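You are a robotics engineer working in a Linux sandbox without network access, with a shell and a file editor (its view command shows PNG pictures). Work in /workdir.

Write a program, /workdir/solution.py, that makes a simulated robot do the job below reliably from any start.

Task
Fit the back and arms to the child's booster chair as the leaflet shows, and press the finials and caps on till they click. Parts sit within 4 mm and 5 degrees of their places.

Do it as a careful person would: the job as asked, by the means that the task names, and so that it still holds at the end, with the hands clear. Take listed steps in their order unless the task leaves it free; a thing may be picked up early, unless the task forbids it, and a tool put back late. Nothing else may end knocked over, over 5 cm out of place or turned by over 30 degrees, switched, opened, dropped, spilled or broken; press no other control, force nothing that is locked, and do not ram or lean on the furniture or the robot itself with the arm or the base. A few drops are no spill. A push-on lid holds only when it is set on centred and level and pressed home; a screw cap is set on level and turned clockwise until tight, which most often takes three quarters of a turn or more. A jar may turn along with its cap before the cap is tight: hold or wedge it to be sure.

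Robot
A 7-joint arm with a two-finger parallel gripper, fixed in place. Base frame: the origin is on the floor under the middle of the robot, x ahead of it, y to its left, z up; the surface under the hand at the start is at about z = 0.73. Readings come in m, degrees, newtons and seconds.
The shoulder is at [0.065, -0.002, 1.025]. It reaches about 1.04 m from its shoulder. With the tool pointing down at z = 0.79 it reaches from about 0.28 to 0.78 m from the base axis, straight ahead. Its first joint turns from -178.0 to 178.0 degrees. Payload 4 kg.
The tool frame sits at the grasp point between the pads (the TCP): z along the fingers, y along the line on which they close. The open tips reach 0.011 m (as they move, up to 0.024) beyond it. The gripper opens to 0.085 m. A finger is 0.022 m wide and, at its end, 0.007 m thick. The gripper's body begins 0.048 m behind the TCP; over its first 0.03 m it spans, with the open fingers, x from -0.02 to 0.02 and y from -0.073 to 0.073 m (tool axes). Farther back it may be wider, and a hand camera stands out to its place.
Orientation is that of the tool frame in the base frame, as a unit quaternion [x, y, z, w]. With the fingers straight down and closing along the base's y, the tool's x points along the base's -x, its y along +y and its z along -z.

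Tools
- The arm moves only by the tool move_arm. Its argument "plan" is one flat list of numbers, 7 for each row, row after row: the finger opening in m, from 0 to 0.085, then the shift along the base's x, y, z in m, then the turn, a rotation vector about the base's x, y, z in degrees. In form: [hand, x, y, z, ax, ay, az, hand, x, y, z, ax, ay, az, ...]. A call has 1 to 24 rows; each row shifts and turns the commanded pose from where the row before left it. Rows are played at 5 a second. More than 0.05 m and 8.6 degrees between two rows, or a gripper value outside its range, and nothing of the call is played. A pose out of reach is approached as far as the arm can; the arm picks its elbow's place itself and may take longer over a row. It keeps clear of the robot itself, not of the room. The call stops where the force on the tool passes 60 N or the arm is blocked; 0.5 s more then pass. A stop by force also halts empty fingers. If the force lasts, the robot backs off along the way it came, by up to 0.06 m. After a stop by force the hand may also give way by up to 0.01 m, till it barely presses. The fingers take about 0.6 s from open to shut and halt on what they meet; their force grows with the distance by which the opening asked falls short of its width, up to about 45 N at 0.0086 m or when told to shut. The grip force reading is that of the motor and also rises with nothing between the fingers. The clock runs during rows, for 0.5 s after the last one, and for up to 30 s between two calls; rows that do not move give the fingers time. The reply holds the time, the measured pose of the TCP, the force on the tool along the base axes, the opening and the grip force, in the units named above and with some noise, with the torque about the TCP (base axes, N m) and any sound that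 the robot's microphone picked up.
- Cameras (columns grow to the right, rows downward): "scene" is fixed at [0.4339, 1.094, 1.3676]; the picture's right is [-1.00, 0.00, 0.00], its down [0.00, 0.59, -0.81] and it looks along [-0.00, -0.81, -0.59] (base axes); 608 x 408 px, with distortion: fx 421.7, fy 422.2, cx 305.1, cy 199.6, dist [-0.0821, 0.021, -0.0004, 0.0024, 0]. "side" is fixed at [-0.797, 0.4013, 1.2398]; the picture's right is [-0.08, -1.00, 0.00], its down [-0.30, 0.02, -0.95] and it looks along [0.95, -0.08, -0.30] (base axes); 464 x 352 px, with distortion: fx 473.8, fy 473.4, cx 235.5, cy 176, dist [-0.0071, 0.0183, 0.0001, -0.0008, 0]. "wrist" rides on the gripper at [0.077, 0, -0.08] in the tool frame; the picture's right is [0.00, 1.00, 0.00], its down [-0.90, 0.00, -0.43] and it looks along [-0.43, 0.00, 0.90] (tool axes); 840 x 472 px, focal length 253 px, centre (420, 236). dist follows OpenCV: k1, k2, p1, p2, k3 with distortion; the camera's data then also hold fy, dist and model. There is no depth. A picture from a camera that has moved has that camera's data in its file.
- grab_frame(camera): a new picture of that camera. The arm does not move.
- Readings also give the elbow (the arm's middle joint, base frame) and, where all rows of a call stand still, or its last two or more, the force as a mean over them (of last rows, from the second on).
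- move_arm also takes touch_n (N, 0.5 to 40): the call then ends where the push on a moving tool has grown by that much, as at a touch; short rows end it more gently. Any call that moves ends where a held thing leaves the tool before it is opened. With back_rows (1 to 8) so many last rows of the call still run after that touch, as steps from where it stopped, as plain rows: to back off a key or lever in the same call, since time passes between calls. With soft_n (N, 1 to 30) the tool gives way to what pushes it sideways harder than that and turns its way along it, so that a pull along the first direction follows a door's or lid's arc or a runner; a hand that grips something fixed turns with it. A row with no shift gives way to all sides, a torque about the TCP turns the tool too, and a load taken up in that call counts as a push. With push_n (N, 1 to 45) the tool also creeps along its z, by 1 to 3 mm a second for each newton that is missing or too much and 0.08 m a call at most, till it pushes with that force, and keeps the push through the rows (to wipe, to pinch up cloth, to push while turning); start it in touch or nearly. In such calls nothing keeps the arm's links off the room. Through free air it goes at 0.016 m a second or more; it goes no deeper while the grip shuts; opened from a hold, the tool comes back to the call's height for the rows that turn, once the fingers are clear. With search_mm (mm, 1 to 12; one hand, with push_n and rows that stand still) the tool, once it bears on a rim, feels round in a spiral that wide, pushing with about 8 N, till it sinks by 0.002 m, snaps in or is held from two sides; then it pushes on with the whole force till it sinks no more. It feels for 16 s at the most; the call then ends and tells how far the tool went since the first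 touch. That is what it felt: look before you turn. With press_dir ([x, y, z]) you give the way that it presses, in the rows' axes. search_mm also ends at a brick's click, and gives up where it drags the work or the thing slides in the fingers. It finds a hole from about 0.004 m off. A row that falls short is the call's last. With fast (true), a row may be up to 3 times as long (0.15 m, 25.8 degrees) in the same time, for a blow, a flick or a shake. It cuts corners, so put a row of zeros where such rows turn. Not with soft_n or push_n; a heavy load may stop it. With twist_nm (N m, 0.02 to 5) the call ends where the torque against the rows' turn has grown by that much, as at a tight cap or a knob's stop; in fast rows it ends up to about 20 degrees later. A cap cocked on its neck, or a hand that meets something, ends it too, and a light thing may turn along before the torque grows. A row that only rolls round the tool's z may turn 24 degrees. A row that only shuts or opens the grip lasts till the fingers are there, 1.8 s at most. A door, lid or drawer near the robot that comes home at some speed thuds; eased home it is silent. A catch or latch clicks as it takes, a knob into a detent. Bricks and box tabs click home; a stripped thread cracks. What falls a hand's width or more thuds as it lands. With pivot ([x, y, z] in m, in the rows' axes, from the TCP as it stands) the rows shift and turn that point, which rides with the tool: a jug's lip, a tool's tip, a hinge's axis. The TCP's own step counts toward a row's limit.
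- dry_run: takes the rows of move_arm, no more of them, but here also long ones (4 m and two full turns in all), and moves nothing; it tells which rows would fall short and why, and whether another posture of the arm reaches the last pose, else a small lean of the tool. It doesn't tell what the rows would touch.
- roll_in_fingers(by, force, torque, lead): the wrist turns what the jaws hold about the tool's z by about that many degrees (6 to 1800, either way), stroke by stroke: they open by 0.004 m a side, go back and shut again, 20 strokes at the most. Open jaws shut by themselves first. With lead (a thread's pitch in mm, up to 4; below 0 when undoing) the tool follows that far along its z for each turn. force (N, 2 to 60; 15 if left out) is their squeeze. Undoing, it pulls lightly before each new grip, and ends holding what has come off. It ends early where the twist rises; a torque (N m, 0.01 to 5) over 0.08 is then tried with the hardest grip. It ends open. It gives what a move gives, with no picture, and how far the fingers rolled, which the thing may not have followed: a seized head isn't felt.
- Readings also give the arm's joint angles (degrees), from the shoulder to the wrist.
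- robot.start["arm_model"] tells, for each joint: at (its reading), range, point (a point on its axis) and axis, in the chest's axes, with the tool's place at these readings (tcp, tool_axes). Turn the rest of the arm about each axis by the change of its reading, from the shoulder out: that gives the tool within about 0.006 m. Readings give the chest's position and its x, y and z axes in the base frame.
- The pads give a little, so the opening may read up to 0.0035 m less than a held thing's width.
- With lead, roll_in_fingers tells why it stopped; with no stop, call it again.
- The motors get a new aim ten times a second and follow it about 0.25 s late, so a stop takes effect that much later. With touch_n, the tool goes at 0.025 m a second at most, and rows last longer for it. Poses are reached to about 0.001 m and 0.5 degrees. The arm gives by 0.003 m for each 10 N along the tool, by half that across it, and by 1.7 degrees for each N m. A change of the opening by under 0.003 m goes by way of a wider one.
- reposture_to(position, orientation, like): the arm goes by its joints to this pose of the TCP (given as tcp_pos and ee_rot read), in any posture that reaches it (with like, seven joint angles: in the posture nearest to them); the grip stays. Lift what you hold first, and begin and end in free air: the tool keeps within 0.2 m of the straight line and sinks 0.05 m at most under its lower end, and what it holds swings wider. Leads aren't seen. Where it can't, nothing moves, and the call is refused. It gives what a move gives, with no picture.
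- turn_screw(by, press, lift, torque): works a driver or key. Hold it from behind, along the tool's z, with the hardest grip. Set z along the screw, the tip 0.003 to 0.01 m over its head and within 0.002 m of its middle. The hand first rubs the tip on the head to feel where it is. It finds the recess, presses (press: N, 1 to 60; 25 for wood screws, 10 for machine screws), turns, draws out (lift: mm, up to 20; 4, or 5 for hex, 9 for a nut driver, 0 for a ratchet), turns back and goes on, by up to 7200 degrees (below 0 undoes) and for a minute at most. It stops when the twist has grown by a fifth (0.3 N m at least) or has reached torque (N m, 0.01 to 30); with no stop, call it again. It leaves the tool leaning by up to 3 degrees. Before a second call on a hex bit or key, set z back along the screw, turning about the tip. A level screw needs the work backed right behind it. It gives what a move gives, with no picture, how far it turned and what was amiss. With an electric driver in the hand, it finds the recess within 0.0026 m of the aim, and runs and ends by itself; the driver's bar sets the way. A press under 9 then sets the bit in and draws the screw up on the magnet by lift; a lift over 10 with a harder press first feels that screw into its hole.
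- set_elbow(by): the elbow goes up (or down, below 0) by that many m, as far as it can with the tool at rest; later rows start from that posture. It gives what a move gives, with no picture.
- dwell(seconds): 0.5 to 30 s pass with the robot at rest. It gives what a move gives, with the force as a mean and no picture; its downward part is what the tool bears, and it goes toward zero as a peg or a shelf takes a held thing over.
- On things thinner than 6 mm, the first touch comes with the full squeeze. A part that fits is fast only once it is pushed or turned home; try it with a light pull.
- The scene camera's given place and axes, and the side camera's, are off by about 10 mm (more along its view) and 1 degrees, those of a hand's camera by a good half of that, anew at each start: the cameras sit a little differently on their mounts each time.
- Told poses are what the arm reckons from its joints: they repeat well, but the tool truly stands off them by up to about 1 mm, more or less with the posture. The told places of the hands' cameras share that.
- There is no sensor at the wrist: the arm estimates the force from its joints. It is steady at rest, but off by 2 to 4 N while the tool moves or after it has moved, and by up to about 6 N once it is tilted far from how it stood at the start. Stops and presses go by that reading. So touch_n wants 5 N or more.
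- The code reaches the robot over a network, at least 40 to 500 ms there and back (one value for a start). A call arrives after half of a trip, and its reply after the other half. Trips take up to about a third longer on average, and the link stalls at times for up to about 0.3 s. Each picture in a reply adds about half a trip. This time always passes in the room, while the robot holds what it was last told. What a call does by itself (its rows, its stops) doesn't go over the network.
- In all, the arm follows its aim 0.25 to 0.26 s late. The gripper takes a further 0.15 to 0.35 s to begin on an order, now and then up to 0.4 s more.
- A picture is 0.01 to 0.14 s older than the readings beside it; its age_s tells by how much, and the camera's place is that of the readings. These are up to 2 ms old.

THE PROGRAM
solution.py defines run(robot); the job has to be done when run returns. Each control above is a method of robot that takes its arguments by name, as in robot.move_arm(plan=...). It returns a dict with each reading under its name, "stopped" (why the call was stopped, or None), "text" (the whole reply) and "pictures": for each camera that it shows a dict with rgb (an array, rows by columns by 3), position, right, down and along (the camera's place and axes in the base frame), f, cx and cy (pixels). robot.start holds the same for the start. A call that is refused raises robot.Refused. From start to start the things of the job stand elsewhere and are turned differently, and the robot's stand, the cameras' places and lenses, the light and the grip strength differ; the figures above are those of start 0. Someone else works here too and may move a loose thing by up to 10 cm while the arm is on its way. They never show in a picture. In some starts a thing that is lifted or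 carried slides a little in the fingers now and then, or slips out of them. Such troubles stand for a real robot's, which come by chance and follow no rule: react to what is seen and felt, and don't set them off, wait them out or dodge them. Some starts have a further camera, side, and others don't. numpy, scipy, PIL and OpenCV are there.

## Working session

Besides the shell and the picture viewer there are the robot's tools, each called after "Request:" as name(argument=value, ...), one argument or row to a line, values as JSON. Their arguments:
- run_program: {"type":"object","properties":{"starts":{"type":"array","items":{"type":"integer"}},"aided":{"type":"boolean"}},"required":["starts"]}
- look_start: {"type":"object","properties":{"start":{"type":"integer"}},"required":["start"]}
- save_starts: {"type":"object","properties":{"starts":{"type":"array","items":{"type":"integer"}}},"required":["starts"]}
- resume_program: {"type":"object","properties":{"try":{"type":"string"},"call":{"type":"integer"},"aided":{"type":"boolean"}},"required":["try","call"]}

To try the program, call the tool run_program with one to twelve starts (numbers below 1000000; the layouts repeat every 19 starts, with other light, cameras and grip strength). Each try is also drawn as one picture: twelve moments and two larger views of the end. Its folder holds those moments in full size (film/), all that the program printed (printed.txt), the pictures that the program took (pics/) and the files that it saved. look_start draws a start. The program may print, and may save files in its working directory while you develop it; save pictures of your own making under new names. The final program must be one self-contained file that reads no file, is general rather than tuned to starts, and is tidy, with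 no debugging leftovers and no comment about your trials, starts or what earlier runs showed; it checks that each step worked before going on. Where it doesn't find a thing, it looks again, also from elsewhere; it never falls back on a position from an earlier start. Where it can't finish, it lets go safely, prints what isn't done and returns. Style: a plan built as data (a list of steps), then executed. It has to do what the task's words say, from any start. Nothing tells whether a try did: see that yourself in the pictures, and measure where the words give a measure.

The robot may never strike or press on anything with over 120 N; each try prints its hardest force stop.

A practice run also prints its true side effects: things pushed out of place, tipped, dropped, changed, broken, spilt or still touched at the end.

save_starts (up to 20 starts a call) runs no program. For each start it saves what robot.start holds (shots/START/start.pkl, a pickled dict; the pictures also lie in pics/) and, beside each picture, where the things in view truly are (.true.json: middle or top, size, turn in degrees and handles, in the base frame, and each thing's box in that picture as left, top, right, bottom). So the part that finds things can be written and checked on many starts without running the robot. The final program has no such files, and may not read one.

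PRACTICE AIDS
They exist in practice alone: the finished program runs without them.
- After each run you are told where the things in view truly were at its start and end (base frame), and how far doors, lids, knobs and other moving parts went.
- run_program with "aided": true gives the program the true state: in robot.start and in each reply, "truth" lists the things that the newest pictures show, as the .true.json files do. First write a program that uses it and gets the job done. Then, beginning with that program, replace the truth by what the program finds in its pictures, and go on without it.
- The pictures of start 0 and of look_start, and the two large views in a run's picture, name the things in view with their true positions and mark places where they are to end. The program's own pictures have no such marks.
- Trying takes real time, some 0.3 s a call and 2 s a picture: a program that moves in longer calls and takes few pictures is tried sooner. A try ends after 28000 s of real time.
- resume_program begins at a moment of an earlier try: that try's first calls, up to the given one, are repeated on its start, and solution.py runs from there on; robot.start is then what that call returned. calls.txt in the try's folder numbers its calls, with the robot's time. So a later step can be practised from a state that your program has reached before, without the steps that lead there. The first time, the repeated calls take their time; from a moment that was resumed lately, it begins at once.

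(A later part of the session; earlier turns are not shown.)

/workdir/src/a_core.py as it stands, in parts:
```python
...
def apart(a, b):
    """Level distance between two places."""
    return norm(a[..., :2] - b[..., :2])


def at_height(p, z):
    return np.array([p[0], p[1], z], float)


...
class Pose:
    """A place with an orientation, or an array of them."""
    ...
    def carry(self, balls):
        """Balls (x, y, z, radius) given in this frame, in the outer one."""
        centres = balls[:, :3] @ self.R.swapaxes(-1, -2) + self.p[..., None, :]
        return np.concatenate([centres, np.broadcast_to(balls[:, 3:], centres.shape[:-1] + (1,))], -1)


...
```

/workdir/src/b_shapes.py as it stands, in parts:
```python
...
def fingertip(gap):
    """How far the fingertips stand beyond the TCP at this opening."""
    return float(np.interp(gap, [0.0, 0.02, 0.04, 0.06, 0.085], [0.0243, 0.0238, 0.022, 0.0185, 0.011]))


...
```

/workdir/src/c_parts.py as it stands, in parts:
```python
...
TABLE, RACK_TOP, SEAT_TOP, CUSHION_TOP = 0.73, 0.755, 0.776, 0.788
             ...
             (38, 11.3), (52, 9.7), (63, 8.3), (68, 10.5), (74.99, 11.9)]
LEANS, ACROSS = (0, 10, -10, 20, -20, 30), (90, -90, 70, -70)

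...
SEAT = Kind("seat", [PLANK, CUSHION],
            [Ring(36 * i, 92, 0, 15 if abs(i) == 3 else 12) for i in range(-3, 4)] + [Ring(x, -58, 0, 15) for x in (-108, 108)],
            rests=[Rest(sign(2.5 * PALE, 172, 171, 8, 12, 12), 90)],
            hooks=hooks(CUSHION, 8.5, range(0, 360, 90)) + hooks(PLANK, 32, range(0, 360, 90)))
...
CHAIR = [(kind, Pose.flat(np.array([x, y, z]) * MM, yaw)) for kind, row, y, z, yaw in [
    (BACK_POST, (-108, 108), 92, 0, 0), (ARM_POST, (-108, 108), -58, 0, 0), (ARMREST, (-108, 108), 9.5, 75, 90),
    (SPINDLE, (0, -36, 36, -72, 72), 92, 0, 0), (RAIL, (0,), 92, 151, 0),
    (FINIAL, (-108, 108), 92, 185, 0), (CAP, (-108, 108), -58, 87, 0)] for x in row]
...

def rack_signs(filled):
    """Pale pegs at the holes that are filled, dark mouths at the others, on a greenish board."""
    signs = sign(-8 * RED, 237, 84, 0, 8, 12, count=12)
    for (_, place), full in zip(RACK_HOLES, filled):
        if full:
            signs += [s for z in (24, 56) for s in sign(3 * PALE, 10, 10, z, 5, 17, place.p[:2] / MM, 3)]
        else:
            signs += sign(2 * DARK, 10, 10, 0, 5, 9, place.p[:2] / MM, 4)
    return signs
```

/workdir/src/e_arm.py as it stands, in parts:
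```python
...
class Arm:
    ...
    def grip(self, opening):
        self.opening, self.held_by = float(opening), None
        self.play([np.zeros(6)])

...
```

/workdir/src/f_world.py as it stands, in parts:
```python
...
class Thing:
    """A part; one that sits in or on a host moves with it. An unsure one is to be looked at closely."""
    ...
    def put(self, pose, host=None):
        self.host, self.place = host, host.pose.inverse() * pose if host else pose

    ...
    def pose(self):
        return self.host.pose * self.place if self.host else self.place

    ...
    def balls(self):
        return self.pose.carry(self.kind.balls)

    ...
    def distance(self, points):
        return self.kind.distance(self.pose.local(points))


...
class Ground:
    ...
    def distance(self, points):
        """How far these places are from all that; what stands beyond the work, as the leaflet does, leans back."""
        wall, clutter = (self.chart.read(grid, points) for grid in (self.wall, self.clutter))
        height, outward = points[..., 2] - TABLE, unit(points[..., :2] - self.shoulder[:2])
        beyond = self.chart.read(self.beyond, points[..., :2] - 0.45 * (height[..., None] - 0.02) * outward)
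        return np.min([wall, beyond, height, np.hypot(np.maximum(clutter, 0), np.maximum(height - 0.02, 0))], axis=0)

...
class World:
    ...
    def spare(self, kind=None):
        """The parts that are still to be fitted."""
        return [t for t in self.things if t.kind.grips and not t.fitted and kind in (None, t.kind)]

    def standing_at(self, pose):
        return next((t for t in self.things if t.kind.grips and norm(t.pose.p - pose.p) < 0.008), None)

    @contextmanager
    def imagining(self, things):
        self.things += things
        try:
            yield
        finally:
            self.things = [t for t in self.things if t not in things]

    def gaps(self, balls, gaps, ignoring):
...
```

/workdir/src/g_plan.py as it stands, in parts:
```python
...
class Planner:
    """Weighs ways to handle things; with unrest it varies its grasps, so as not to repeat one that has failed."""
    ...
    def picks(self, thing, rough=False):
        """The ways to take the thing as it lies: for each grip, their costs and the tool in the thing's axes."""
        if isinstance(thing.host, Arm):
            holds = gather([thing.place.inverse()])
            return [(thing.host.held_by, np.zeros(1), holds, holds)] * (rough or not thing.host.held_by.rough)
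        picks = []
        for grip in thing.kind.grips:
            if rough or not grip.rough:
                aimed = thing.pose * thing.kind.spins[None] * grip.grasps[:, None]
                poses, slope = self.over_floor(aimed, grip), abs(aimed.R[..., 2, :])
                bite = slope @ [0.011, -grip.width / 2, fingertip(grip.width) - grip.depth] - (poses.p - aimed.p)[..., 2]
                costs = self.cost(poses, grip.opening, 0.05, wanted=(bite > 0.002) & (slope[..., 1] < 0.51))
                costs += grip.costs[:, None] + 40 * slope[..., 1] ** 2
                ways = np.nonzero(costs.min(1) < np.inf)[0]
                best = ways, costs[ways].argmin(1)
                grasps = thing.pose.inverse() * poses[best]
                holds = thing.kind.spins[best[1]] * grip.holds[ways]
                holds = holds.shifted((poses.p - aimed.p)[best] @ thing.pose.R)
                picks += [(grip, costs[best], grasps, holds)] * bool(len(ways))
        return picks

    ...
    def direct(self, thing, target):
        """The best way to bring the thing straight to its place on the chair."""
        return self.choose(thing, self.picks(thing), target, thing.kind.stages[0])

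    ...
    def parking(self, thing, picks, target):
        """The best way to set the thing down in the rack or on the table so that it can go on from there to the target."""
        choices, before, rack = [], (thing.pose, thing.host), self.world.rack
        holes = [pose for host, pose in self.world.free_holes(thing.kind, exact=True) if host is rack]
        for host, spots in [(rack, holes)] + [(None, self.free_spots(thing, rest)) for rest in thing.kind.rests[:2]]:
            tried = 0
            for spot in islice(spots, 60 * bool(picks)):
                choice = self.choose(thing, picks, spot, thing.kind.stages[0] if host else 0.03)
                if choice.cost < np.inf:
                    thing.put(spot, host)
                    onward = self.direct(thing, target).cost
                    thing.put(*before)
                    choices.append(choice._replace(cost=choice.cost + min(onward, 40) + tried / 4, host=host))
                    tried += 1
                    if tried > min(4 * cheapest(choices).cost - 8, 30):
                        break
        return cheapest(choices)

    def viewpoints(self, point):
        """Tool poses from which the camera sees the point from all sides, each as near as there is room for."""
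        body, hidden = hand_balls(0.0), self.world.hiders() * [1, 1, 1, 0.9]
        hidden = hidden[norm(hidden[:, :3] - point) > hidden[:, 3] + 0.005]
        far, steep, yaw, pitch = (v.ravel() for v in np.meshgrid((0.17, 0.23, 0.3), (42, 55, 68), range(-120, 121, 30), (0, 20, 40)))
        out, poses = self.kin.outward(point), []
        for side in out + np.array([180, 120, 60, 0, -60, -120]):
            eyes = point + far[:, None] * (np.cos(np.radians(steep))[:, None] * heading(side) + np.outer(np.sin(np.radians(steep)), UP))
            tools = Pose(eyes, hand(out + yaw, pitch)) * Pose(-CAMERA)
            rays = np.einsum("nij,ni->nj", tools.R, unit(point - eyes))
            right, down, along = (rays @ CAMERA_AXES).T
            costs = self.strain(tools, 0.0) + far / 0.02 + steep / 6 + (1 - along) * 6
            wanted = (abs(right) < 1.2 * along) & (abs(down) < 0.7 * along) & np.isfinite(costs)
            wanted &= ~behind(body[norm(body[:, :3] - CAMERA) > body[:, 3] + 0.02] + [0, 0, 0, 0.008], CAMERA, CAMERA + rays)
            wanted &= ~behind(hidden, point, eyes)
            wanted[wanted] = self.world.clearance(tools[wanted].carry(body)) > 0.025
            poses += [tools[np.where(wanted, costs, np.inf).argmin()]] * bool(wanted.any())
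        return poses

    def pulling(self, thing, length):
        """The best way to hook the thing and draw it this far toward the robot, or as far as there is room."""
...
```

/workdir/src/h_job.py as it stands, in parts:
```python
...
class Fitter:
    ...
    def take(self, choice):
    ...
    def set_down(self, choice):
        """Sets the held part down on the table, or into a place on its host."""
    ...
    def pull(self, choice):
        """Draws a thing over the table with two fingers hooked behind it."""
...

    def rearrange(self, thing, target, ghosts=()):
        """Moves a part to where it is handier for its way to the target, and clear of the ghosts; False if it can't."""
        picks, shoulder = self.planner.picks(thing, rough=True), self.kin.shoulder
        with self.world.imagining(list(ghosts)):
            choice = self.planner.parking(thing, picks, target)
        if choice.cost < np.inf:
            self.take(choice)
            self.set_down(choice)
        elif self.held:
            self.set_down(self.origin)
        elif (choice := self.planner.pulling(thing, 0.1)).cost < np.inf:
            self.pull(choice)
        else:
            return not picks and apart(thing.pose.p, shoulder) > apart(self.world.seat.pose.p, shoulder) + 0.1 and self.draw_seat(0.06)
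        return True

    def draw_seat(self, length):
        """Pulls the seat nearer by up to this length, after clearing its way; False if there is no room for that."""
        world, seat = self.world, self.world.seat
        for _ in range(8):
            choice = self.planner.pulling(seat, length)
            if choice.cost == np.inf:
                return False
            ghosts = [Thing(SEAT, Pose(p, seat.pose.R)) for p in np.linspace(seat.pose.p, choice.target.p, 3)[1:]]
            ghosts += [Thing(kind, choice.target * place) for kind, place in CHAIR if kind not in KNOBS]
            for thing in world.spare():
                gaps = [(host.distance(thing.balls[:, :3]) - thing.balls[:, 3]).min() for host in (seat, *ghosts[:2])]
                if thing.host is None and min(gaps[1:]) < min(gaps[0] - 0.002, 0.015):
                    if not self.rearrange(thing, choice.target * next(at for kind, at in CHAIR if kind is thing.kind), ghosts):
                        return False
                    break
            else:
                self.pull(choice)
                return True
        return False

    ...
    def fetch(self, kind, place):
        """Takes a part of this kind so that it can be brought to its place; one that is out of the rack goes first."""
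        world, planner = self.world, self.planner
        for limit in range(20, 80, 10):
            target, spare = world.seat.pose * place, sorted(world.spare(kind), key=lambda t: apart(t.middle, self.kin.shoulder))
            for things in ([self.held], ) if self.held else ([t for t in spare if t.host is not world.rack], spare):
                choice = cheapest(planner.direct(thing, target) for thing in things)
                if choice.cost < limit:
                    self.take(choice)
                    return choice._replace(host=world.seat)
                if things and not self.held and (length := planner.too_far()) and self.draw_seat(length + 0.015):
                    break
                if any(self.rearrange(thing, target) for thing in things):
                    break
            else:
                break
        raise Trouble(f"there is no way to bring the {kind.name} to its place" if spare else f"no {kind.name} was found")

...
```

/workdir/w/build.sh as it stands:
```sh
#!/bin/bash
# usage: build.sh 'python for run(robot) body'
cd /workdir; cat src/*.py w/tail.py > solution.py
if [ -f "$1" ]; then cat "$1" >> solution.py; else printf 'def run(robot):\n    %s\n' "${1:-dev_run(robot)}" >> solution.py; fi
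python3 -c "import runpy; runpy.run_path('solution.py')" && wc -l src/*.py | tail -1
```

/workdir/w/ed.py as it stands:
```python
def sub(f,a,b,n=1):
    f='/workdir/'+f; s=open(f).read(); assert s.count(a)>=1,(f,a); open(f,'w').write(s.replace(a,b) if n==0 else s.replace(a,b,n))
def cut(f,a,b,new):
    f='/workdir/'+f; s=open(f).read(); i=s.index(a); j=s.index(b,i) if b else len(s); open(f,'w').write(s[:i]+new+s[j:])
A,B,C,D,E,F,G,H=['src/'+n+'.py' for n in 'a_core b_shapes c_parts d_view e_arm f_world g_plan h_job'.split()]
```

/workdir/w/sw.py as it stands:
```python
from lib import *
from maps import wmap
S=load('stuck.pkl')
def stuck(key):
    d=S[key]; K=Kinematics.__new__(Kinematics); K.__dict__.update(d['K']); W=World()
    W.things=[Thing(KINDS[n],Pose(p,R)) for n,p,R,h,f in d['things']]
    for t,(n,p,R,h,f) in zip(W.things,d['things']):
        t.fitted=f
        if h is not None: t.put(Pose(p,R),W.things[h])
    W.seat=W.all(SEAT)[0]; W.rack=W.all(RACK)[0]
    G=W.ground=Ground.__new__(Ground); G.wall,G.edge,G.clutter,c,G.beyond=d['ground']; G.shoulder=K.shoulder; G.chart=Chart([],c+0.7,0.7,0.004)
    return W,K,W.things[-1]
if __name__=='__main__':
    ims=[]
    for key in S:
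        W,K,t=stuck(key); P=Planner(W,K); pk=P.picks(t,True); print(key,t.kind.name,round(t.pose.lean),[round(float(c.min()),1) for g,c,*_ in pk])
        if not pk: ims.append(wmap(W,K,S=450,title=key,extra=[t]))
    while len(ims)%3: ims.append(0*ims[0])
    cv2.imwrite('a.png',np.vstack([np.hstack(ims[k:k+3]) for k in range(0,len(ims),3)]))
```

```bash
cd /workdir/w; cp -r ../src src_old7; cat > e.py <<'E'
from ed import *
sub(C,"(90, -90, 70, -70)","(90, -90, 70, -70, 50, -50)")
sub(G,"""                bite = slope @ [0.011, -grip.width / 2, fingertip(grip.width) - grip.depth] - (poses.p - aimed.p)[..., 2]
""","""                corner = [0.011, 0 if thing.kind.round else -grip.width / 2, fingertip(grip.width) - grip.depth]
                bite = slope @ corner - (poses.p - aimed.p)[..., 2]
""")
sub(F,'''    def imagining(self, things):
        self.things += things
        try:
            yield
        finally:
            self.things = [t for t in self.things if t not in things]
''','''    def imagining(self, more=(), less=()):
        real = self.things
        self.things = [t for t in (*real, *more) if t not in less]
        try:
            yield
        finally:
            self.things = real
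''')
sub(G,"""if host is rack]
        for host, spots in [(rack, holes)] +""","""if host is rack]
        holes = [pose for pose in holes if self.world.gaps(pose.carry(thing.kind.balls), np.ones(len(thing.kind.balls)), [thing, rack]) > 0.005]
        for host, spots in [(rack, holes)] +""")
sub(G,'''    def viewpoints(self, point):''','''    def blocker(self, thing):
        """A loose part that keeps the hand from the thing; None if moving parts would not help."""
        others = sorted((t for t in self.world.spare() if t is not thing), key=lambda t: t.distance(thing.balls[:, :3]).min())
        for count in range(min(len(others), 8) + 1):
            with self.world.imagining(less=others[:count]):
                if self.picks(thing, rough=True):
                    return others[count - 1] if count else None
        return None

    def viewpoints(self, point):''')
cut(H,"    def rearrange(self","    def draw_seat(self",'''    def rearrange(self, thing, target, ghosts=()):
        """Moves a part to where it is handier for its way to the target, and clear of the ghosts; False if it can't."""
        picks = self.planner.picks(thing, rough=True)
        with self.world.imagining(ghosts):
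            choice = self.planner.parking(thing, picks, target)
        if choice.cost < np.inf:
            self.take(choice)
            self.set_down(choice)
        elif self.held:
            self.set_down(self.origin)
        elif (choice := self.planner.pulling(thing, 0.1)).cost < np.inf:
            self.pull(choice)
        else:
            return False
        return True

    def make_room(self, thing):
        """Moves another part or the seat away from a part that the hand can't get at; False if it can't."""
        seat, shoulder = self.world.seat.pose, self.kin.shoulder
        if other := self.planner.blocker(thing):
            keep_clear = Thing(SEAT, Pose(at_height(thing.middle, SEAT_TOP)))
            return self.rearrange(other, seat * first_place(other.kind), [keep_clear])
        return apart(thing.middle, shoulder) > apart(seat.p, shoulder) + 0.1 and self.draw_seat(0.06)

''')
sub(H,"choice.target * next(at for kind, at in CHAIR if kind is thing.kind)","choice.target * first_place(thing.kind)")
sub(H,"if any(self.rearrange(thing, target) for thing in things):","if any(self.rearrange(thing, target) for thing in things) or any(map(self.make_room, things)):")
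sub(C,"def rack_signs(filled):",'''def first_place(kind):
    return next(place for other, place in CHAIR if other is kind)


def rack_signs(filled):''')
E
python3 e.py; grep -n "imagining" ../src/*.py; cat > t.py <<'E'
from sw import *
for key in S:
    W,K,t=stuck(key); P=Planner(W,K); t0=time.time()
    pk=P.picks(t,True); target=W.seat.pose*first_place(t.kind)
    tg=[W.seat.pose*pl for k,pl in CHAIR if k is t.kind and not W.standing_at(W.seat.pose*pl)][0]
    print(key,t.kind.name,[round(float(c.min()),1) for g,c,*_ in pk],'direct',round(P.direct(t,tg).cost,1),'park',round(P.parking(t,pk,tg).cost,1),end=' ')
    for n in range(6):
        b=P.blocker(t)
        if not b: break
        pb=P.picks(b,True)
        with W.imagining([Thing(SEAT, Pose(at_height(t.middle, SEAT_TOP)))]): c=P.parking(b,pb,W.seat.pose*first_place(b.kind))
        print('\n    blocker',b.kind.name,round(c.cost,1),c.host and 'rack',end='')
        if c.cost==np.inf: break
        b.put(c.target,c.host)
    print(' ->',len(P.picks(t,True)),round(time.time()-t0,1),'s')
E
python3 t.py
```

```text
../src/f_world.py:157:    def imagining(self, more=(), less=()):
../src/g_plan.py:133:            with self.world.imagining(less=others[:count]):
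../src/h_job.py:210:        with self.world.imagining(ghosts):
../src/h_job.py:265:                with world.imagining(ghosts):
028_3_16 back post [14.8, 7.9, 13.8, 7.6] direct 19.5 park 15.6  -> 4 1.9 s
028_4_21 back post [10.9, 6.1, 2.1] direct 15.6 park 9.9  -> 3 1.7 s
028_4_41 arm post [5.3, 1.6, 1.6] direct 9.8 park 9.7  -> 3 2.0 s
029_10_80 spindle [] direct inf park inf  -> 0 0.1 s
029_10_96 spindle [6.8] direct 8.1 park 9.6  -> 1 1.4 s
029_13_69 spindle [1.7] direct inf park 10.0  -> 1 1.2 s
029_5_36 arm post [] direct inf park inf 
    blocker spindle 15.6 None -> 1 0.9 s
029_6_33 arm post [12.9] direct inf park 20.6  -> 1 1.0 s
029_7_37 arm post [0.7, 2.2, 6.2] direct 3.1 park 3.3  -> 3 1.0 s
029_7_65 spindle [4.3] direct inf park 13.0  -> 1 0.8 s
029_7_87 spindle [4.3] direct inf park 14.3  -> 1 1.0 s
029_9_27 arm post [14.1] direct inf park 23.6  -> 1 1.1 s
031_147_62 spindle [3.1, 3.1, 2.4] direct inf park 8.9  -> 3 1.6 s
```

```bash
cd /workdir; w/build.sh; cat w/stat.py
```

```text
  1968 total
import sys,glob,re
for d in sorted(glob.glob(f'/workdir/runs/{sys.argv[1]}_*')):
    L=open(d+'/dev.txt').read().splitlines()
    c=lambda s: sum(s in l for l in L)
    print(d.split('/')[-1], 'take',c('== take'),'lower',c('== lower'),'rearr',c('== rearrange'),'pull',c('== pull'),'search',c('== search'),'close',c('== look_closely'),'push',c('== push_home'),'drop',c('FORCED'),'pics',c(' PIC '),'|',L[-1][:11])
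    for i,l in enumerate(L):
        if '!! ' in l and '!! ' not in L[i-1]: print('    ',l[:130])
```

Request:
run_program(
  starts=[139,147,152,153,154,155,156,157,160,161,163,164],
  aided=true,
)

```text
start 139: the program ran to its end; ended at 801 s after 486 calls; force stops 0; side effects: none; picture: runs/033_start139/film.png
truly, at the start (base frame, m): booster chair seat middle [0.472, 0.514, 0.759], turned -137.0 degrees; chair back post middle [0.635, 0.344, 0.844], turned -53.0 degrees; chair back post middle [0.606, 0.382, 0.844], turned -53.0 degrees; chair arm post middle [0.476, 0.223, 0.795], turned -53.0 degrees; chair arm post middle [0.447, 0.261, 0.795], turned -53.0 degrees; chair spindle middle [0.596, 0.314, 0.826], turned -53.0 degrees; chair spindle middle [0.566, 0.352, 0.826], turned -53.0 degrees; chair spindle middle [0.556, 0.284, 0.826], turned -53.0 degrees; chair spindle middle [0.527, 0.322, 0.826], turned -53.0 degrees; chair spindle middle [0.516, 0.253, 0.826], turned -53.0 degrees; chair armrest middle [0.447, 0.769, 0.736], turned -42.0 degrees; chair armrest middle [0.325, 0.73, 0.736], turned -41.0 degrees; red crest rail middle [0.661, 0.239, 0.747], turned -135.0 degrees; red chair finial middle [0.337, 0.358, 0.741], turned -47.0 degrees; red chair finial middle [0.161, 0.53, 0.741], turned 78.0 degrees; dark armrest cap middle [0.213, 0.483, 0.738], turned 17.0 degrees
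truly, at the end (base frame, m): booster chair seat middle [0.35, 0.488, 0.759], turned -138.0 degrees; chair back post middle [0.331, 0.347, 0.864], turned -33.0 degrees; chair back post middle [0.492, 0.491, 0.864], turned -35.0 degrees; chair arm post middle [0.392, 0.603, 0.815], turned -18.0 degrees; chair arm post middle [0.231, 0.46, 0.815], turned -19.0 degrees; chair spindle middle [0.357, 0.371, 0.846], turned -18.0 degrees; chair spindle middle [0.465, 0.467, 0.846], turned -63.0 degrees; chair spindle middle [0.438, 0.443, 0.846], turned -3.0 degrees; chair spindle middle [0.384, 0.395, 0.846], turned -19.0 degrees; chair spindle middle [0.411, 0.419, 0.846], turned -18.0 degrees; chair armrest middle [0.276, 0.409, 0.857], turned -139.0 degrees; chair armrest middle [0.438, 0.552, 0.857], turned -138.0 degrees; red crest rail middle [0.411, 0.419, 0.943], turned -138.0 degrees; red chair finial middle [0.492, 0.491, 0.971], turned 15.0 degrees; red chair finial middle [0.331, 0.347, 0.971], turned 46.0 degrees; dark armrest cap middle [0.231, 0.46, 0.872], turned -176.0 degrees
Trying to draw the seat within reach: the seat is not where it was.
Trying to fit the cap at -108 mm: the part slipped out of the fingers.
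Trying to fit the cap at -108 mm: the cap is not where it was.
finished 800.5

start 147: the program ran to its end; ended at 575 s after 340 calls; force stops 0; side effects: none; picture: runs/033_start147/film.png
truly, at the start (base frame, m): booster chair seat middle [0.401, 0.404, 0.759], turned -44.0 degrees; chair back post middle [0.69, 0.325, 0.844], turned -54.0 degrees; chair back post middle [0.662, 0.364, 0.844], turned -54.0 degrees; chair arm post middle [0.528, 0.208, 0.795], turned -54.0 degrees; chair arm post middle [0.5, 0.247, 0.795], turned -54.0 degrees; chair spindle middle [0.65, 0.296, 0.826], turned -54.0 degrees; chair spindle middle [0.622, 0.335, 0.826], turned -54.0 degrees; chair spindle middle [0.609, 0.267, 0.826], turned -54.0 degrees; chair spindle middle [0.581, 0.306, 0.826], turned -54.0 degrees; chair spindle middle [0.569, 0.237, 0.826], turned -54.0 degrees; chair armrest middle [0.259, 0.576, 0.736], turned 134.0 degrees; chair armrest middle [0.438, 0.659, 0.736], turned -133.0 degrees; red crest rail middle [0.637, 0.171, 0.747], turned -134.0 degrees; red chair finial middle [0.42, 0.158, 0.741], turned 175.0 degrees; red chair finial middle [0.131, 0.439, 0.741], turned 173.0 degrees; dark armrest cap middle [0.485, 0.075, 0.738], turned -179.0 degrees
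truly, at the end (base frame, m): booster chair seat middle [0.401, 0.404, 0.759], turned -44.0 degrees; chair back post middle [0.543, 0.394, 0.864], turned -29.0 degrees; chair back post middle [0.388, 0.545, 0.864], turned -12.0 degrees; chair arm post middle [0.439, 0.287, 0.815], turned -44.0 degrees; chair arm post middle [0.283, 0.437, 0.815], turned -14.0 degrees; chair spindle middle [0.517, 0.42, 0.846], turned 31.0 degrees; chair spindle middle [0.414, 0.52, 0.846], turned -89.0 degrees; chair spindle middle [0.465, 0.47, 0.846], turned -30.0 degrees; chair spindle middle [0.491, 0.445, 0.846], turned -104.0 degrees; chair spindle middle [0.439, 0.495, 0.846], turned 30.0 degrees; chair armrest middle [0.331, 0.486, 0.857], turned -44.0 degrees; chair armrest middle [0.486, 0.335, 0.857], turned -44.0 degrees; red crest rail middle [0.466, 0.47, 0.943], turned -44.0 degrees; red chair finial middle [0.543, 0.394, 0.971], turned 174.0 degrees; red chair finial middle [0.388, 0.545, 0.971], turned 166.0 degrees; dark armrest cap middle [0.283, 0.437, 0.872], turned -133.0 degrees
finished 574.5

start 152: the program ran to its end; ended at 643 s after 357 calls; force stops 0; side effects: none; picture: runs/033_start152/film.png
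truly, at the start (base frame, m): booster chair seat middle [0.449, 0.43, 0.759], turned -40.0 degrees; chair back post middle [0.659, 0.289, 0.844], turned -44.0 degrees; chair back post middle [0.624, 0.322, 0.844], turned -44.0 degrees; chair arm post middle [0.52, 0.145, 0.795], turned -44.0 degrees; chair arm post middle [0.485, 0.178, 0.795], turned -44.0 degrees; chair spindle middle [0.624, 0.253, 0.826], turned -44.0 degrees; chair spindle middle [0.59, 0.286, 0.826], turned -44.0 degrees; chair spindle middle [0.589, 0.217, 0.826], turned -44.0 degrees; chair spindle middle [0.555, 0.25, 0.826], turned -44.0 degrees; chair spindle middle [0.555, 0.181, 0.826], turned -44.0 degrees; chair armrest middle [0.374, 0.622, 0.736], turned -45.0 degrees; chair armrest middle [0.254, 0.598, 0.736], turned -35.0 degrees; red crest rail middle [0.716, 0.211, 0.747], turned -137.0 degrees; red chair finial middle [0.393, 0.157, 0.741], turned 110.0 degrees; red chair finial middle [0.114, 0.45, 0.741], turned 40.0 degrees; dark armrest cap middle [0.254, 0.502, 0.738], turned 113.0 degrees
truly, at the end (base frame, m): booster chair seat middle [0.429, 0.406, 0.759], turned -40.0 degrees; chair back post middle [0.571, 0.407, 0.864], turned -41.0 degrees; chair back post middle [0.406, 0.546, 0.864], turned -10.0 degrees; chair arm post middle [0.309, 0.431, 0.815], turned 5.0 degrees; chair arm post middle [0.475, 0.292, 0.815], turned -25.0 degrees; chair spindle middle [0.433, 0.523, 0.846], turned -86.0 degrees; chair spindle middle [0.544, 0.43, 0.846], turned 34.0 degrees; chair spindle middle [0.461, 0.5, 0.846], turned 50.0 degrees; chair spindle middle [0.516, 0.453, 0.846], turned -85.0 degrees; chair spindle middle [0.489, 0.477, 0.846], turned -10.0 degrees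; chair armrest middle [0.518, 0.344, 0.857], turned -40.0 degrees; chair armrest middle [0.353, 0.483, 0.857], turned -40.0 degrees; red crest rail middle [0.489, 0.477, 0.943], turned 140.0 degrees; red chair finial middle [0.571, 0.407, 0.971], turned -130.0 degrees; red chair finial middle [0.406, 0.546, 0.971], turned -30.0 degrees; dark armrest cap middle [0.475, 0.292, 0.872], turned 73.0 degrees
finished 642.2

start 153: the program ran to its end; ended at 795 s after 447 calls; force stops 0; side effects: none; picture: runs/033_start153/film.png
truly, at the start (base frame, m): booster chair seat middle [0.391, 0.461, 0.759], turned -136.0 degrees; chair back post middle [0.549, 0.321, 0.844], turned -37.0 degrees; chair back post middle [0.51, 0.35, 0.844], turned -37.0 degrees; chair arm post middle [0.429, 0.161, 0.795], turned -37.0 degrees; chair arm post middle [0.39, 0.19, 0.795], turned -37.0 degrees; chair spindle middle [0.519, 0.281, 0.826], turned -37.0 degrees; chair spindle middle [0.48, 0.31, 0.826], turned -37.0 degrees; chair spindle middle [0.489, 0.241, 0.826], turned -37.0 degrees; chair spindle middle [0.45, 0.27, 0.826], turned -37.0 degrees; chair spindle middle [0.459, 0.201, 0.826], turned -37.0 degrees; chair armrest middle [0.305, 0.717, 0.736], turned -48.0 degrees; chair armrest middle [0.142, 0.62, 0.736], turned 33.0 degrees; red crest rail middle [0.586, 0.223, 0.747], turned 46.0 degrees; red chair finial middle [0.265, 0.283, 0.741], turned -27.0 degrees; red chair finial middle [0.196, 0.418, 0.741], turned 69.0 degrees; dark armrest cap middle [0.25, 0.331, 0.738], turned -41.0 degrees
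truly, at the end (base frame, m): booster chair seat middle [0.376, 0.445, 0.759], turned -136.0 degrees; chair back post middle [0.362, 0.304, 0.864], turned -31.0 degrees; chair back post middle [0.517, 0.454, 0.864], turned -32.0 degrees; chair arm post middle [0.413, 0.562, 0.815], turned -1.0 degrees; chair arm post middle [0.257, 0.412, 0.815], turned -2.0 degrees; chair spindle middle [0.519, 0.281, 0.826], turned -37.0 degrees; chair spindle middle [0.48, 0.31, 0.826], turned -37.0 degrees; chair spindle middle [0.489, 0.241, 0.826], turned -37.0 degrees; chair spindle middle [0.45, 0.27, 0.826], turned -37.0 degrees; chair spindle middle [0.459, 0.201, 0.826], turned -37.0 degrees; chair armrest middle [0.305, 0.717, 0.736], turned -48.0 degrees; chair armrest middle [0.137, 0.603, 0.736], turned -101.0 degrees; red crest rail middle [0.586, 0.223, 0.747], turned 46.0 degrees; red chair finial middle [0.265, 0.283, 0.741], turned -27.0 degrees; red chair finial middle [0.147, 0.421, 0.741], turned 87.0 degrees; dark armrest cap middle [0.25, 0.331, 0.738], turned -41.0 degrees
Trying to fit the armrest at -108 mm: the armrest does not go into its place.
Trying to fit the armrest at -108 mm: the armrest does not go into its place.
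Trying to fit the armrest at -108 mm: the armrest does not go into its place.
Trying to fit the armrest at -108 mm: the armrest does not go into its place.
GAVE UP at step 7 795.1

start 154: the program ran to its end; ended at 702 s after 408 calls; force stops 0; side effects: none; picture: runs/033_start154/film.png
truly, at the start (base frame, m): booster chair seat middle [0.34, 0.482, 0.759], turned -45.0 degrees; chair back post middle [0.574, 0.41, 0.844], turned -44.0 degrees; chair back post middle [0.54, 0.443, 0.844], turned -44.0 degrees; chair arm post middle [0.435, 0.266, 0.795], turned -44.0 degrees; chair arm post middle [0.401, 0.3, 0.795], turned -44.0 degrees; chair spindle middle [0.539, 0.374, 0.826], turned -44.0 degrees; chair spindle middle [0.505, 0.407, 0.826], turned -44.0 degrees; chair spindle middle [0.505, 0.338, 0.826], turned -44.0 degrees; chair spindle middle [0.47, 0.371, 0.826], turned -44.0 degrees; chair spindle middle [0.47, 0.302, 0.826], turned -44.0 degrees; chair armrest middle [0.325, 0.713, 0.736], turned -52.0 degrees; chair armrest middle [0.255, 0.757, 0.736], turned -47.0 degrees; red crest rail middle [0.596, 0.294, 0.747], turned 59.0 degrees; red chair finial middle [0.192, 0.58, 0.741], turned 86.0 degrees; red chair finial middle [0.277, 0.279, 0.741], turned -107.0 degrees; dark armrest cap middle [0.434, 0.638, 0.738], turned -125.0 degrees
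truly, at the end (base frame, m): booster chair seat middle [0.297, 0.439, 0.759], turned -45.0 degrees; chair back post middle [0.438, 0.427, 0.864], turned -29.0 degrees; chair back post middle [0.286, 0.58, 0.864], turned -15.0 degrees; chair arm post middle [0.332, 0.321, 0.815], turned -29.0 degrees; chair arm post middle [0.18, 0.474, 0.815], turned -15.0 degrees; chair spindle middle [0.337, 0.529, 0.846], turned 30.0 degrees; chair spindle middle [0.388, 0.478, 0.846], turned 14.0 degrees; chair spindle middle [0.362, 0.504, 0.846], turned -15.0 degrees; chair spindle middle [0.413, 0.453, 0.846], turned 0.0 degrees; chair spindle middle [0.311, 0.555, 0.846], turned -91.0 degrees; chair armrest middle [0.228, 0.523, 0.857], turned -45.0 degrees; chair armrest middle [0.38, 0.369, 0.857], turned -45.0 degrees; red crest rail middle [0.362, 0.504, 0.943], turned 135.0 degrees; red chair finial middle [0.438, 0.427, 0.971], turned 56.0 degrees; red chair finial middle [0.286, 0.58, 0.971], turned -77.0 degrees; dark armrest cap middle [0.332, 0.321, 0.872], turned -169.0 degrees
Trying to fit the cap at 108 mm: the cap is not between the fingers.
finished 701.5

start 155: the program ran to its end; ended at 622 s after 388 calls; force stops 0; side effects: none; picture: runs/033_start155/film.png
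truly, at the start (base frame, m): booster chair seat middle [0.488, 0.411, 0.759], turned -46.0 degrees; chair back post middle [0.673, 0.278, 0.844], turned -48.0 degrees; chair back post middle [0.641, 0.314, 0.844], turned -48.0 degrees; chair arm post middle [0.525, 0.144, 0.795], turned -48.0 degrees; chair arm post middle [0.492, 0.18, 0.795], turned -48.0 degrees; chair spindle middle [0.636, 0.245, 0.826], turned -48.0 degrees; chair spindle middle [0.604, 0.28, 0.826], turned -48.0 degrees; chair spindle middle [0.599, 0.211, 0.826], turned -48.0 degrees; chair spindle middle [0.567, 0.247, 0.826], turned -48.0 degrees; chair spindle middle [0.562, 0.178, 0.826], turned -48.0 degrees; chair armrest middle [0.246, 0.519, 0.736], turned 58.0 degrees; chair armrest middle [0.407, 0.65, 0.736], turned -25.0 degrees; red crest rail middle [0.736, 0.227, 0.747], turned 57.0 degrees; red chair finial middle [0.328, 0.321, 0.741], turned 69.0 degrees; red chair finial middle [0.414, 0.25, 0.741], turned -32.0 degrees; dark armrest cap middle [0.236, 0.374, 0.738], turned 167.0 degrees
truly, at the end (base frame, m): booster chair seat middle [0.457, 0.381, 0.759], turned -46.0 degrees; chair back post middle [0.598, 0.368, 0.864], turned -46.0 degrees; chair back post middle [0.448, 0.523, 0.864], turned -15.0 degrees; chair arm post middle [0.34, 0.418, 0.815], turned 0.0 degrees; chair arm post middle [0.491, 0.263, 0.815], turned -47.0 degrees; chair spindle middle [0.473, 0.497, 0.846], turned -75.0 degrees; chair spindle middle [0.573, 0.394, 0.846], turned 29.0 degrees; chair spindle middle [0.498, 0.471, 0.846], turned 45.0 degrees; chair spindle middle [0.548, 0.42, 0.846], turned -91.0 degrees; chair spindle middle [0.523, 0.445, 0.846], turned -16.0 degrees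; chair armrest middle [0.54, 0.311, 0.857], turned -46.0 degrees; chair armrest middle [0.388, 0.465, 0.857], turned -46.0 degrees; red crest rail middle [0.523, 0.445, 0.943], turned -46.0 degrees; red chair finial middle [0.598, 0.368, 0.971], turned 39.0 degrees; red chair finial middle [0.448, 0.523, 0.971], turned -14.0 degrees; dark armrest cap middle [0.34, 0.418, 0.872], turned 167.0 degrees
Trying to fit the finial at 108 mm: the finial is not between the fingers.
finished 621.8

start 156: the program ran to its end; ended at 646 s after 363 calls; force stops 0; side effects: none; picture: runs/033_start156/film.png
truly, at the start (base frame, m): booster chair seat middle [0.411, 0.411, 0.759], turned -45.0 degrees; chair back post middle [0.652, 0.309, 0.844], turned -47.0 degrees; chair back post middle [0.62, 0.345, 0.844], turned -47.0 degrees; chair arm post middle [0.505, 0.174, 0.795], turned -47.0 degrees; chair arm post middle [0.473, 0.209, 0.795], turned -47.0 degrees; chair spindle middle [0.616, 0.275, 0.826], turned -47.0 degrees; chair spindle middle [0.583, 0.311, 0.826], turned -47.0 degrees; chair spindle middle [0.579, 0.241, 0.826], turned -47.0 degrees; chair spindle middle [0.546, 0.277, 0.826], turned -47.0 degrees; chair spindle middle [0.542, 0.208, 0.826], turned -47.0 degrees; chair armrest middle [0.565, 0.491, 0.736], turned -134.0 degrees; chair armrest middle [0.355, 0.65, 0.736], turned -75.0 degrees; red crest rail middle [0.667, 0.235, 0.747], turned 39.0 degrees; red chair finial middle [0.234, 0.36, 0.741], turned 40.0 degrees; red chair finial middle [0.285, 0.526, 0.741], turned -48.0 degrees; dark armrest cap middle [0.263, 0.304, 0.738], turned 91.0 degrees
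truly, at the end (base frame, m): booster chair seat middle [0.368, 0.368, 0.759], turned -45.0 degrees; chair back post middle [0.509, 0.357, 0.864], turned -30.0 degrees; chair back post middle [0.357, 0.509, 0.864], turned -19.0 degrees; chair arm post middle [0.404, 0.251, 0.815], turned -28.0 degrees; chair arm post middle [0.251, 0.403, 0.815], turned -15.0 degrees; chair spindle middle [0.382, 0.484, 0.846], turned -75.0 degrees; chair spindle middle [0.484, 0.382, 0.846], turned 30.0 degrees; chair spindle middle [0.408, 0.459, 0.846], turned 30.0 degrees; chair spindle middle [0.433, 0.433, 0.846], turned -30.0 degrees; chair spindle middle [0.459, 0.408, 0.846], turned 30.0 degrees; chair armrest middle [0.451, 0.299, 0.857], turned -45.0 degrees; chair armrest middle [0.298, 0.451, 0.857], turned -45.0 degrees; red crest rail middle [0.433, 0.433, 0.943], turned 135.0 degrees; red chair finial middle [0.357, 0.509, 0.971], turned 86.0 degrees; red chair finial middle [0.509, 0.357, 0.971], turned -33.0 degrees; dark armrest cap middle [0.251, 0.403, 0.872], turned 94.0 degrees
finished 645.6

start 157: the program ran to its end; ended at 751 s after 417 calls; force stops 0; side effects: none; picture: runs/033_start157/film.png
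truly, at the start (base frame, m): booster chair seat middle [0.459, 0.592, 0.759], turned -124.0 degrees; chair back post middle [0.633, 0.449, 0.844], turned -42.0 degrees; chair back post middle [0.598, 0.481, 0.844], turned -42.0 degrees; chair arm post middle [0.5, 0.299, 0.795], turned -42.0 degrees; chair arm post middle [0.464, 0.331, 0.795], turned -42.0 degrees; chair spindle middle [0.6, 0.411, 0.826], turned -42.0 degrees; chair spindle middle [0.564, 0.443, 0.826], turned -42.0 degrees; chair spindle middle [0.567, 0.374, 0.826], turned -42.0 degrees; chair spindle middle [0.531, 0.406, 0.826], turned -42.0 degrees; chair spindle middle [0.533, 0.337, 0.826], turned -42.0 degrees; chair armrest middle [0.148, 0.675, 0.736], turned 77.0 degrees; chair armrest middle [0.305, 0.774, 0.736], turned -62.0 degrees; red crest rail middle [0.685, 0.383, 0.747], turned -144.0 degrees; red chair finial middle [0.283, 0.444, 0.741], turned -151.0 degrees; red chair finial middle [0.404, 0.297, 0.741], turned 108.0 degrees; dark armrest cap middle [0.232, 0.488, 0.738], turned -164.0 degrees
truly, at the end (base frame, m): booster chair seat middle [0.372, 0.458, 0.759], turned -123.0 degrees; chair back post middle [0.389, 0.317, 0.864], turned -34.0 degrees; chair back post middle [0.508, 0.497, 0.864], turned -34.0 degrees; chair arm post middle [0.382, 0.58, 0.815], turned -19.0 degrees; chair arm post middle [0.264, 0.399, 0.815], turned -19.0 degrees; chair spindle middle [0.409, 0.347, 0.846], turned -169.0 degrees; chair spindle middle [0.488, 0.467, 0.846], turned -33.0 degrees; chair spindle middle [0.449, 0.407, 0.846], turned -33.0 degrees; chair spindle middle [0.429, 0.377, 0.846], turned -48.0 degrees; chair spindle middle [0.468, 0.437, 0.846], turned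 -34.0 degrees; chair armrest middle [0.44, 0.542, 0.857], turned -123.0 degrees; chair armrest middle [0.321, 0.362, 0.857], turned -123.0 degrees; red crest rail middle [0.449, 0.407, 0.943], turned -123.0 degrees; red chair finial middle [0.389, 0.317, 0.971], turned -173.0 degrees; red chair finial middle [0.508, 0.497, 0.971], turned 135.0 degrees; dark armrest cap middle [0.382, 0.58, 0.872], turned -120.0 degrees
Trying to draw the seat within reach: the cap is not where it was.
finished 751.0

start 160: the program ran to its end; ended at 614 s after 323 calls; force stops 0; side effects: none; picture: runs/033_start160/film.png
truly, at the start (base frame, m): booster chair seat middle [0.374, 0.442, 0.759], turned -45.0 degrees; chair back post middle [0.623, 0.361, 0.844], turned -44.0 degrees; chair back post middle [0.589, 0.395, 0.844], turned -44.0 degrees; chair arm post middle [0.483, 0.218, 0.795], turned -44.0 degrees; chair arm post middle [0.449, 0.252, 0.795], turned -44.0 degrees; chair spindle middle [0.588, 0.326, 0.826], turned -44.0 degrees; chair spindle middle [0.554, 0.359, 0.826], turned -44.0 degrees; chair spindle middle [0.553, 0.29, 0.826], turned -44.0 degrees; chair spindle middle [0.519, 0.323, 0.826], turned -44.0 degrees; chair spindle middle [0.518, 0.254, 0.826], turned -44.0 degrees; chair armrest middle [0.537, 0.533, 0.736], turned -147.0 degrees; chair armrest middle [0.343, 0.746, 0.736], turned -47.0 degrees; red crest rail middle [0.611, 0.24, 0.747], turned 33.0 degrees; red chair finial middle [0.13, 0.545, 0.741], turned 91.0 degrees; red chair finial middle [0.177, 0.37, 0.741], turned 151.0 degrees; dark armrest cap middle [0.212, 0.537, 0.738], turned 18.0 degrees
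truly, at the end (base frame, m): booster chair seat middle [0.374, 0.442, 0.759], turned -45.0 degrees; chair back post middle [0.516, 0.43, 0.864], turned -30.0 degrees; chair back post middle [0.364, 0.584, 0.864], turned -16.0 degrees; chair arm post middle [0.409, 0.324, 0.815], turned -14.0 degrees; chair arm post middle [0.257, 0.478, 0.815], turned -1.0 degrees; chair spindle middle [0.465, 0.481, 0.846], turned 29.0 degrees; chair spindle middle [0.389, 0.558, 0.846], turned -91.0 degrees; chair spindle middle [0.49, 0.456, 0.846], turned 29.0 degrees; chair spindle middle [0.414, 0.533, 0.846], turned 29.0 degrees; chair spindle middle [0.44, 0.507, 0.846], turned -15.0 degrees; chair armrest middle [0.457, 0.372, 0.857], turned -45.0 degrees; chair armrest middle [0.306, 0.526, 0.857], turned -45.0 degrees; red crest rail middle [0.44, 0.507, 0.943], turned 135.0 degrees; red chair finial middle [0.364, 0.584, 0.971], turned 61.0 degrees; red chair finial middle [0.516, 0.43, 0.971], turned 91.0 degrees; dark armrest cap middle [0.409, 0.324, 0.872], turned -42.0 degrees
finished 613.0

start 161: the program ran to its end; ended at 593 s after 328 calls; force stops 0; side effects: none; picture: runs/033_start161/film.png
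truly, at the start (base frame, m): booster chair seat middle [0.415, 0.397, 0.759], turned -43.0 degrees; chair back post middle [0.627, 0.268, 0.844], turned -45.0 degrees; chair back post middle [0.594, 0.302, 0.844], turned -45.0 degrees; chair arm post middle [0.485, 0.127, 0.795], turned -45.0 degrees; chair arm post middle [0.451, 0.162, 0.795], turned -45.0 degrees; chair spindle middle [0.592, 0.233, 0.826], turned -45.0 degrees; chair spindle middle [0.558, 0.267, 0.826], turned -45.0 degrees; chair spindle middle [0.556, 0.198, 0.826], turned -45.0 degrees; chair spindle middle [0.522, 0.232, 0.826], turned -45.0 degrees; chair spindle middle [0.521, 0.162, 0.826], turned -45.0 degrees; chair armrest middle [0.376, 0.621, 0.736], turned -54.0 degrees; chair armrest middle [0.238, 0.607, 0.736], turned -47.0 degrees; red crest rail middle [0.712, 0.219, 0.747], turned 41.0 degrees; red chair finial middle [0.122, 0.454, 0.741], turned 143.0 degrees; red chair finial middle [0.596, 0.463, 0.741], turned -124.0 degrees; dark armrest cap middle [0.211, 0.485, 0.738], turned 87.0 degrees
truly, at the end (base frame, m): booster chair seat middle [0.415, 0.397, 0.759], turned -43.0 degrees; chair back post middle [0.557, 0.391, 0.864], turned -44.0 degrees; chair back post middle [0.399, 0.538, 0.864], turned -13.0 degrees; chair arm post middle [0.297, 0.429, 0.815], turned 1.0 degrees; chair arm post middle [0.454, 0.281, 0.815], turned -45.0 degrees; chair spindle middle [0.505, 0.44, 0.846], turned -88.0 degrees; chair spindle middle [0.478, 0.464, 0.846], turned -29.0 degrees; chair spindle middle [0.531, 0.415, 0.846], turned 47.0 degrees; chair spindle middle [0.452, 0.489, 0.846], turned 32.0 degrees; chair spindle middle [0.426, 0.514, 0.846], turned -73.0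 degrees; chair armrest middle [0.501, 0.331, 0.857], turned -43.0 degrees; chair armrest middle [0.343, 0.478, 0.857], turned -43.0 degrees; red crest rail middle [0.478, 0.465, 0.943], turned 137.0 degrees; red chair finial middle [0.399, 0.538, 0.971], turned 133.0 degrees; red chair finial middle [0.557, 0.391, 0.971], turned -110.0 degrees; dark armrest cap middle [0.297, 0.429, 0.872], turned 73.0 degrees
finished 592.4

start 163: the program ran to its end; ended at 553 s after 333 calls; force stops 0; side effects: none; picture: runs/033_start163/film.png
truly, at the start (base frame, m): booster chair seat middle [0.308, 0.466, 0.759], turned -45.0 degrees; chair back post middle [0.589, 0.356, 0.844], turned -48.0 degrees; chair back post middle [0.557, 0.392, 0.844], turned -48.0 degrees; chair arm post middle [0.441, 0.222, 0.795], turned -48.0 degrees; chair arm post middle [0.409, 0.258, 0.795], turned -48.0 degrees; chair spindle middle [0.552, 0.323, 0.826], turned -48.0 degrees; chair spindle middle [0.52, 0.358, 0.826], turned -48.0 degrees; chair spindle middle [0.515, 0.289, 0.826], turned -48.0 degrees; chair spindle middle [0.483, 0.325, 0.826], turned -48.0 degrees; chair spindle middle [0.478, 0.256, 0.826], turned -48.0 degrees; chair armrest middle [0.302, 0.696, 0.736], turned -42.0 degrees; chair armrest middle [0.223, 0.732, 0.736], turned -42.0 degrees; red crest rail middle [0.544, 0.552, 0.747], turned -25.0 degrees; red chair finial middle [0.142, 0.583, 0.741], turned 173.0 degrees; red chair finial middle [0.362, 0.619, 0.741], turned 161.0 degrees; dark armrest cap middle [0.179, 0.365, 0.738], turned -118.0 degrees
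truly, at the end (base frame, m): booster chair seat middle [0.308, 0.466, 0.759], turned -45.0 degrees; chair back post middle [0.45, 0.455, 0.864], turned -30.0 degrees; chair back post middle [0.297, 0.608, 0.864], turned 0.0 degrees; chair arm post middle [0.344, 0.349, 0.815], turned -31.0 degrees; chair arm post middle [0.191, 0.502, 0.815], turned -14.0 degrees; chair spindle middle [0.373, 0.532, 0.846], turned -15.0 degrees; chair spindle middle [0.348, 0.557, 0.846], turned 15.0 degrees; chair spindle middle [0.322, 0.582, 0.846], turned -91.0 degrees; chair spindle middle [0.424, 0.48, 0.846], turned 15.0 degrees; chair spindle middle [0.399, 0.506, 0.846], turned 30.0 degrees; chair armrest middle [0.239, 0.55, 0.857], turned -45.0 degrees; chair armrest middle [0.392, 0.397, 0.857], turned -45.0 degrees; red crest rail middle [0.373, 0.531, 0.943], turned 135.0 degrees; red chair finial middle [0.297, 0.608, 0.971], turned 175.0 degrees; red chair finial middle [0.45, 0.455, 0.971], turned -138.0 degrees; dark armrest cap middle [0.191, 0.502, 0.872], turned -104.0 degrees
finished 552.9

start 164: the program ran to its end; ended at 393 s after 176 calls; force stops 0; side effects: none; picture: runs/033_start164/film.png
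truly, at the start (base frame, m): booster chair seat middle [0.431, 0.424, 0.759], turned -121.0 degrees; chair back post middle [0.662, 0.314, 0.844], turned -44.0 degrees; chair back post middle [0.627, 0.347, 0.844], turned -44.0 degrees; chair arm post middle [0.523, 0.17, 0.795], turned -44.0 degrees; chair arm post middle [0.488, 0.203, 0.795], turned -44.0 degrees; chair spindle middle [0.627, 0.278, 0.826], turned -44.0 degrees; chair spindle middle [0.593, 0.311, 0.826], turned -44.0 degrees; chair spindle middle [0.592, 0.242, 0.826], turned -44.0 degrees; chair spindle middle [0.558, 0.275, 0.826], turned -44.0 degrees; chair spindle middle [0.558, 0.206, 0.826], turned -44.0 degrees; chair armrest middle [0.656, 0.509, 0.736], turned -122.0 degrees; chair armrest middle [0.384, 0.662, 0.736], turned 151.0 degrees; red crest rail middle [0.689, 0.253, 0.747], turned -141.0 degrees; red chair finial middle [0.189, 0.517, 0.741], turned -54.0 degrees; red chair finial middle [0.203, 0.443, 0.741], turned -40.0 degrees; dark armrest cap middle [0.358, 0.237, 0.738], turned 51.0 degrees
truly, at the end (base frame, m): booster chair seat middle [0.431, 0.424, 0.759], turned -121.0 degrees; chair back post middle [0.454, 0.284, 0.864], turned -46.0 degrees; chair back post middle [0.565, 0.47, 0.864], turned -31.0 degrees; chair arm post middle [0.326, 0.361, 0.815], turned -1.0 degrees; chair arm post middle [0.436, 0.547, 0.815], turned -16.0 degrees; chair spindle middle [0.627, 0.278, 0.826], turned -44.0 degrees; chair spindle middle [0.593, 0.311, 0.826], turned -44.0 degrees; chair spindle middle [0.592, 0.242, 0.826], turned -44.0 degrees; chair spindle middle [0.558, 0.275, 0.826], turned -44.0 degrees; chair spindle middle [0.558, 0.206, 0.826], turned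 -44.0 degrees; chair armrest middle [0.651, 0.503, 0.736], turned -122.0 degrees; chair armrest middle [0.495, 0.512, 0.857], turned -121.0 degrees; red crest rail middle [0.689, 0.253, 0.747], turned -141.0 degrees; red chair finial middle [0.189, 0.517, 0.741], turned -54.0 degrees; red chair finial middle [0.203, 0.443, 0.741], turned -40.0 degrees; dark armrest cap middle [0.358, 0.237, 0.738], turned 51.0 degrees
Trying to fit the armrest at 108 mm: there is no way to bring the armrest to its place.
Trying to fit the armrest at 108 mm: there is no way to bring the armrest to its place.
Trying to fit the armrest at 108 mm: there is no way to bring the armrest to its place.
Trying to fit the armrest at 108 mm: there is no way to bring the armrest to its place.
GAVE UP at step 8 392.9
```

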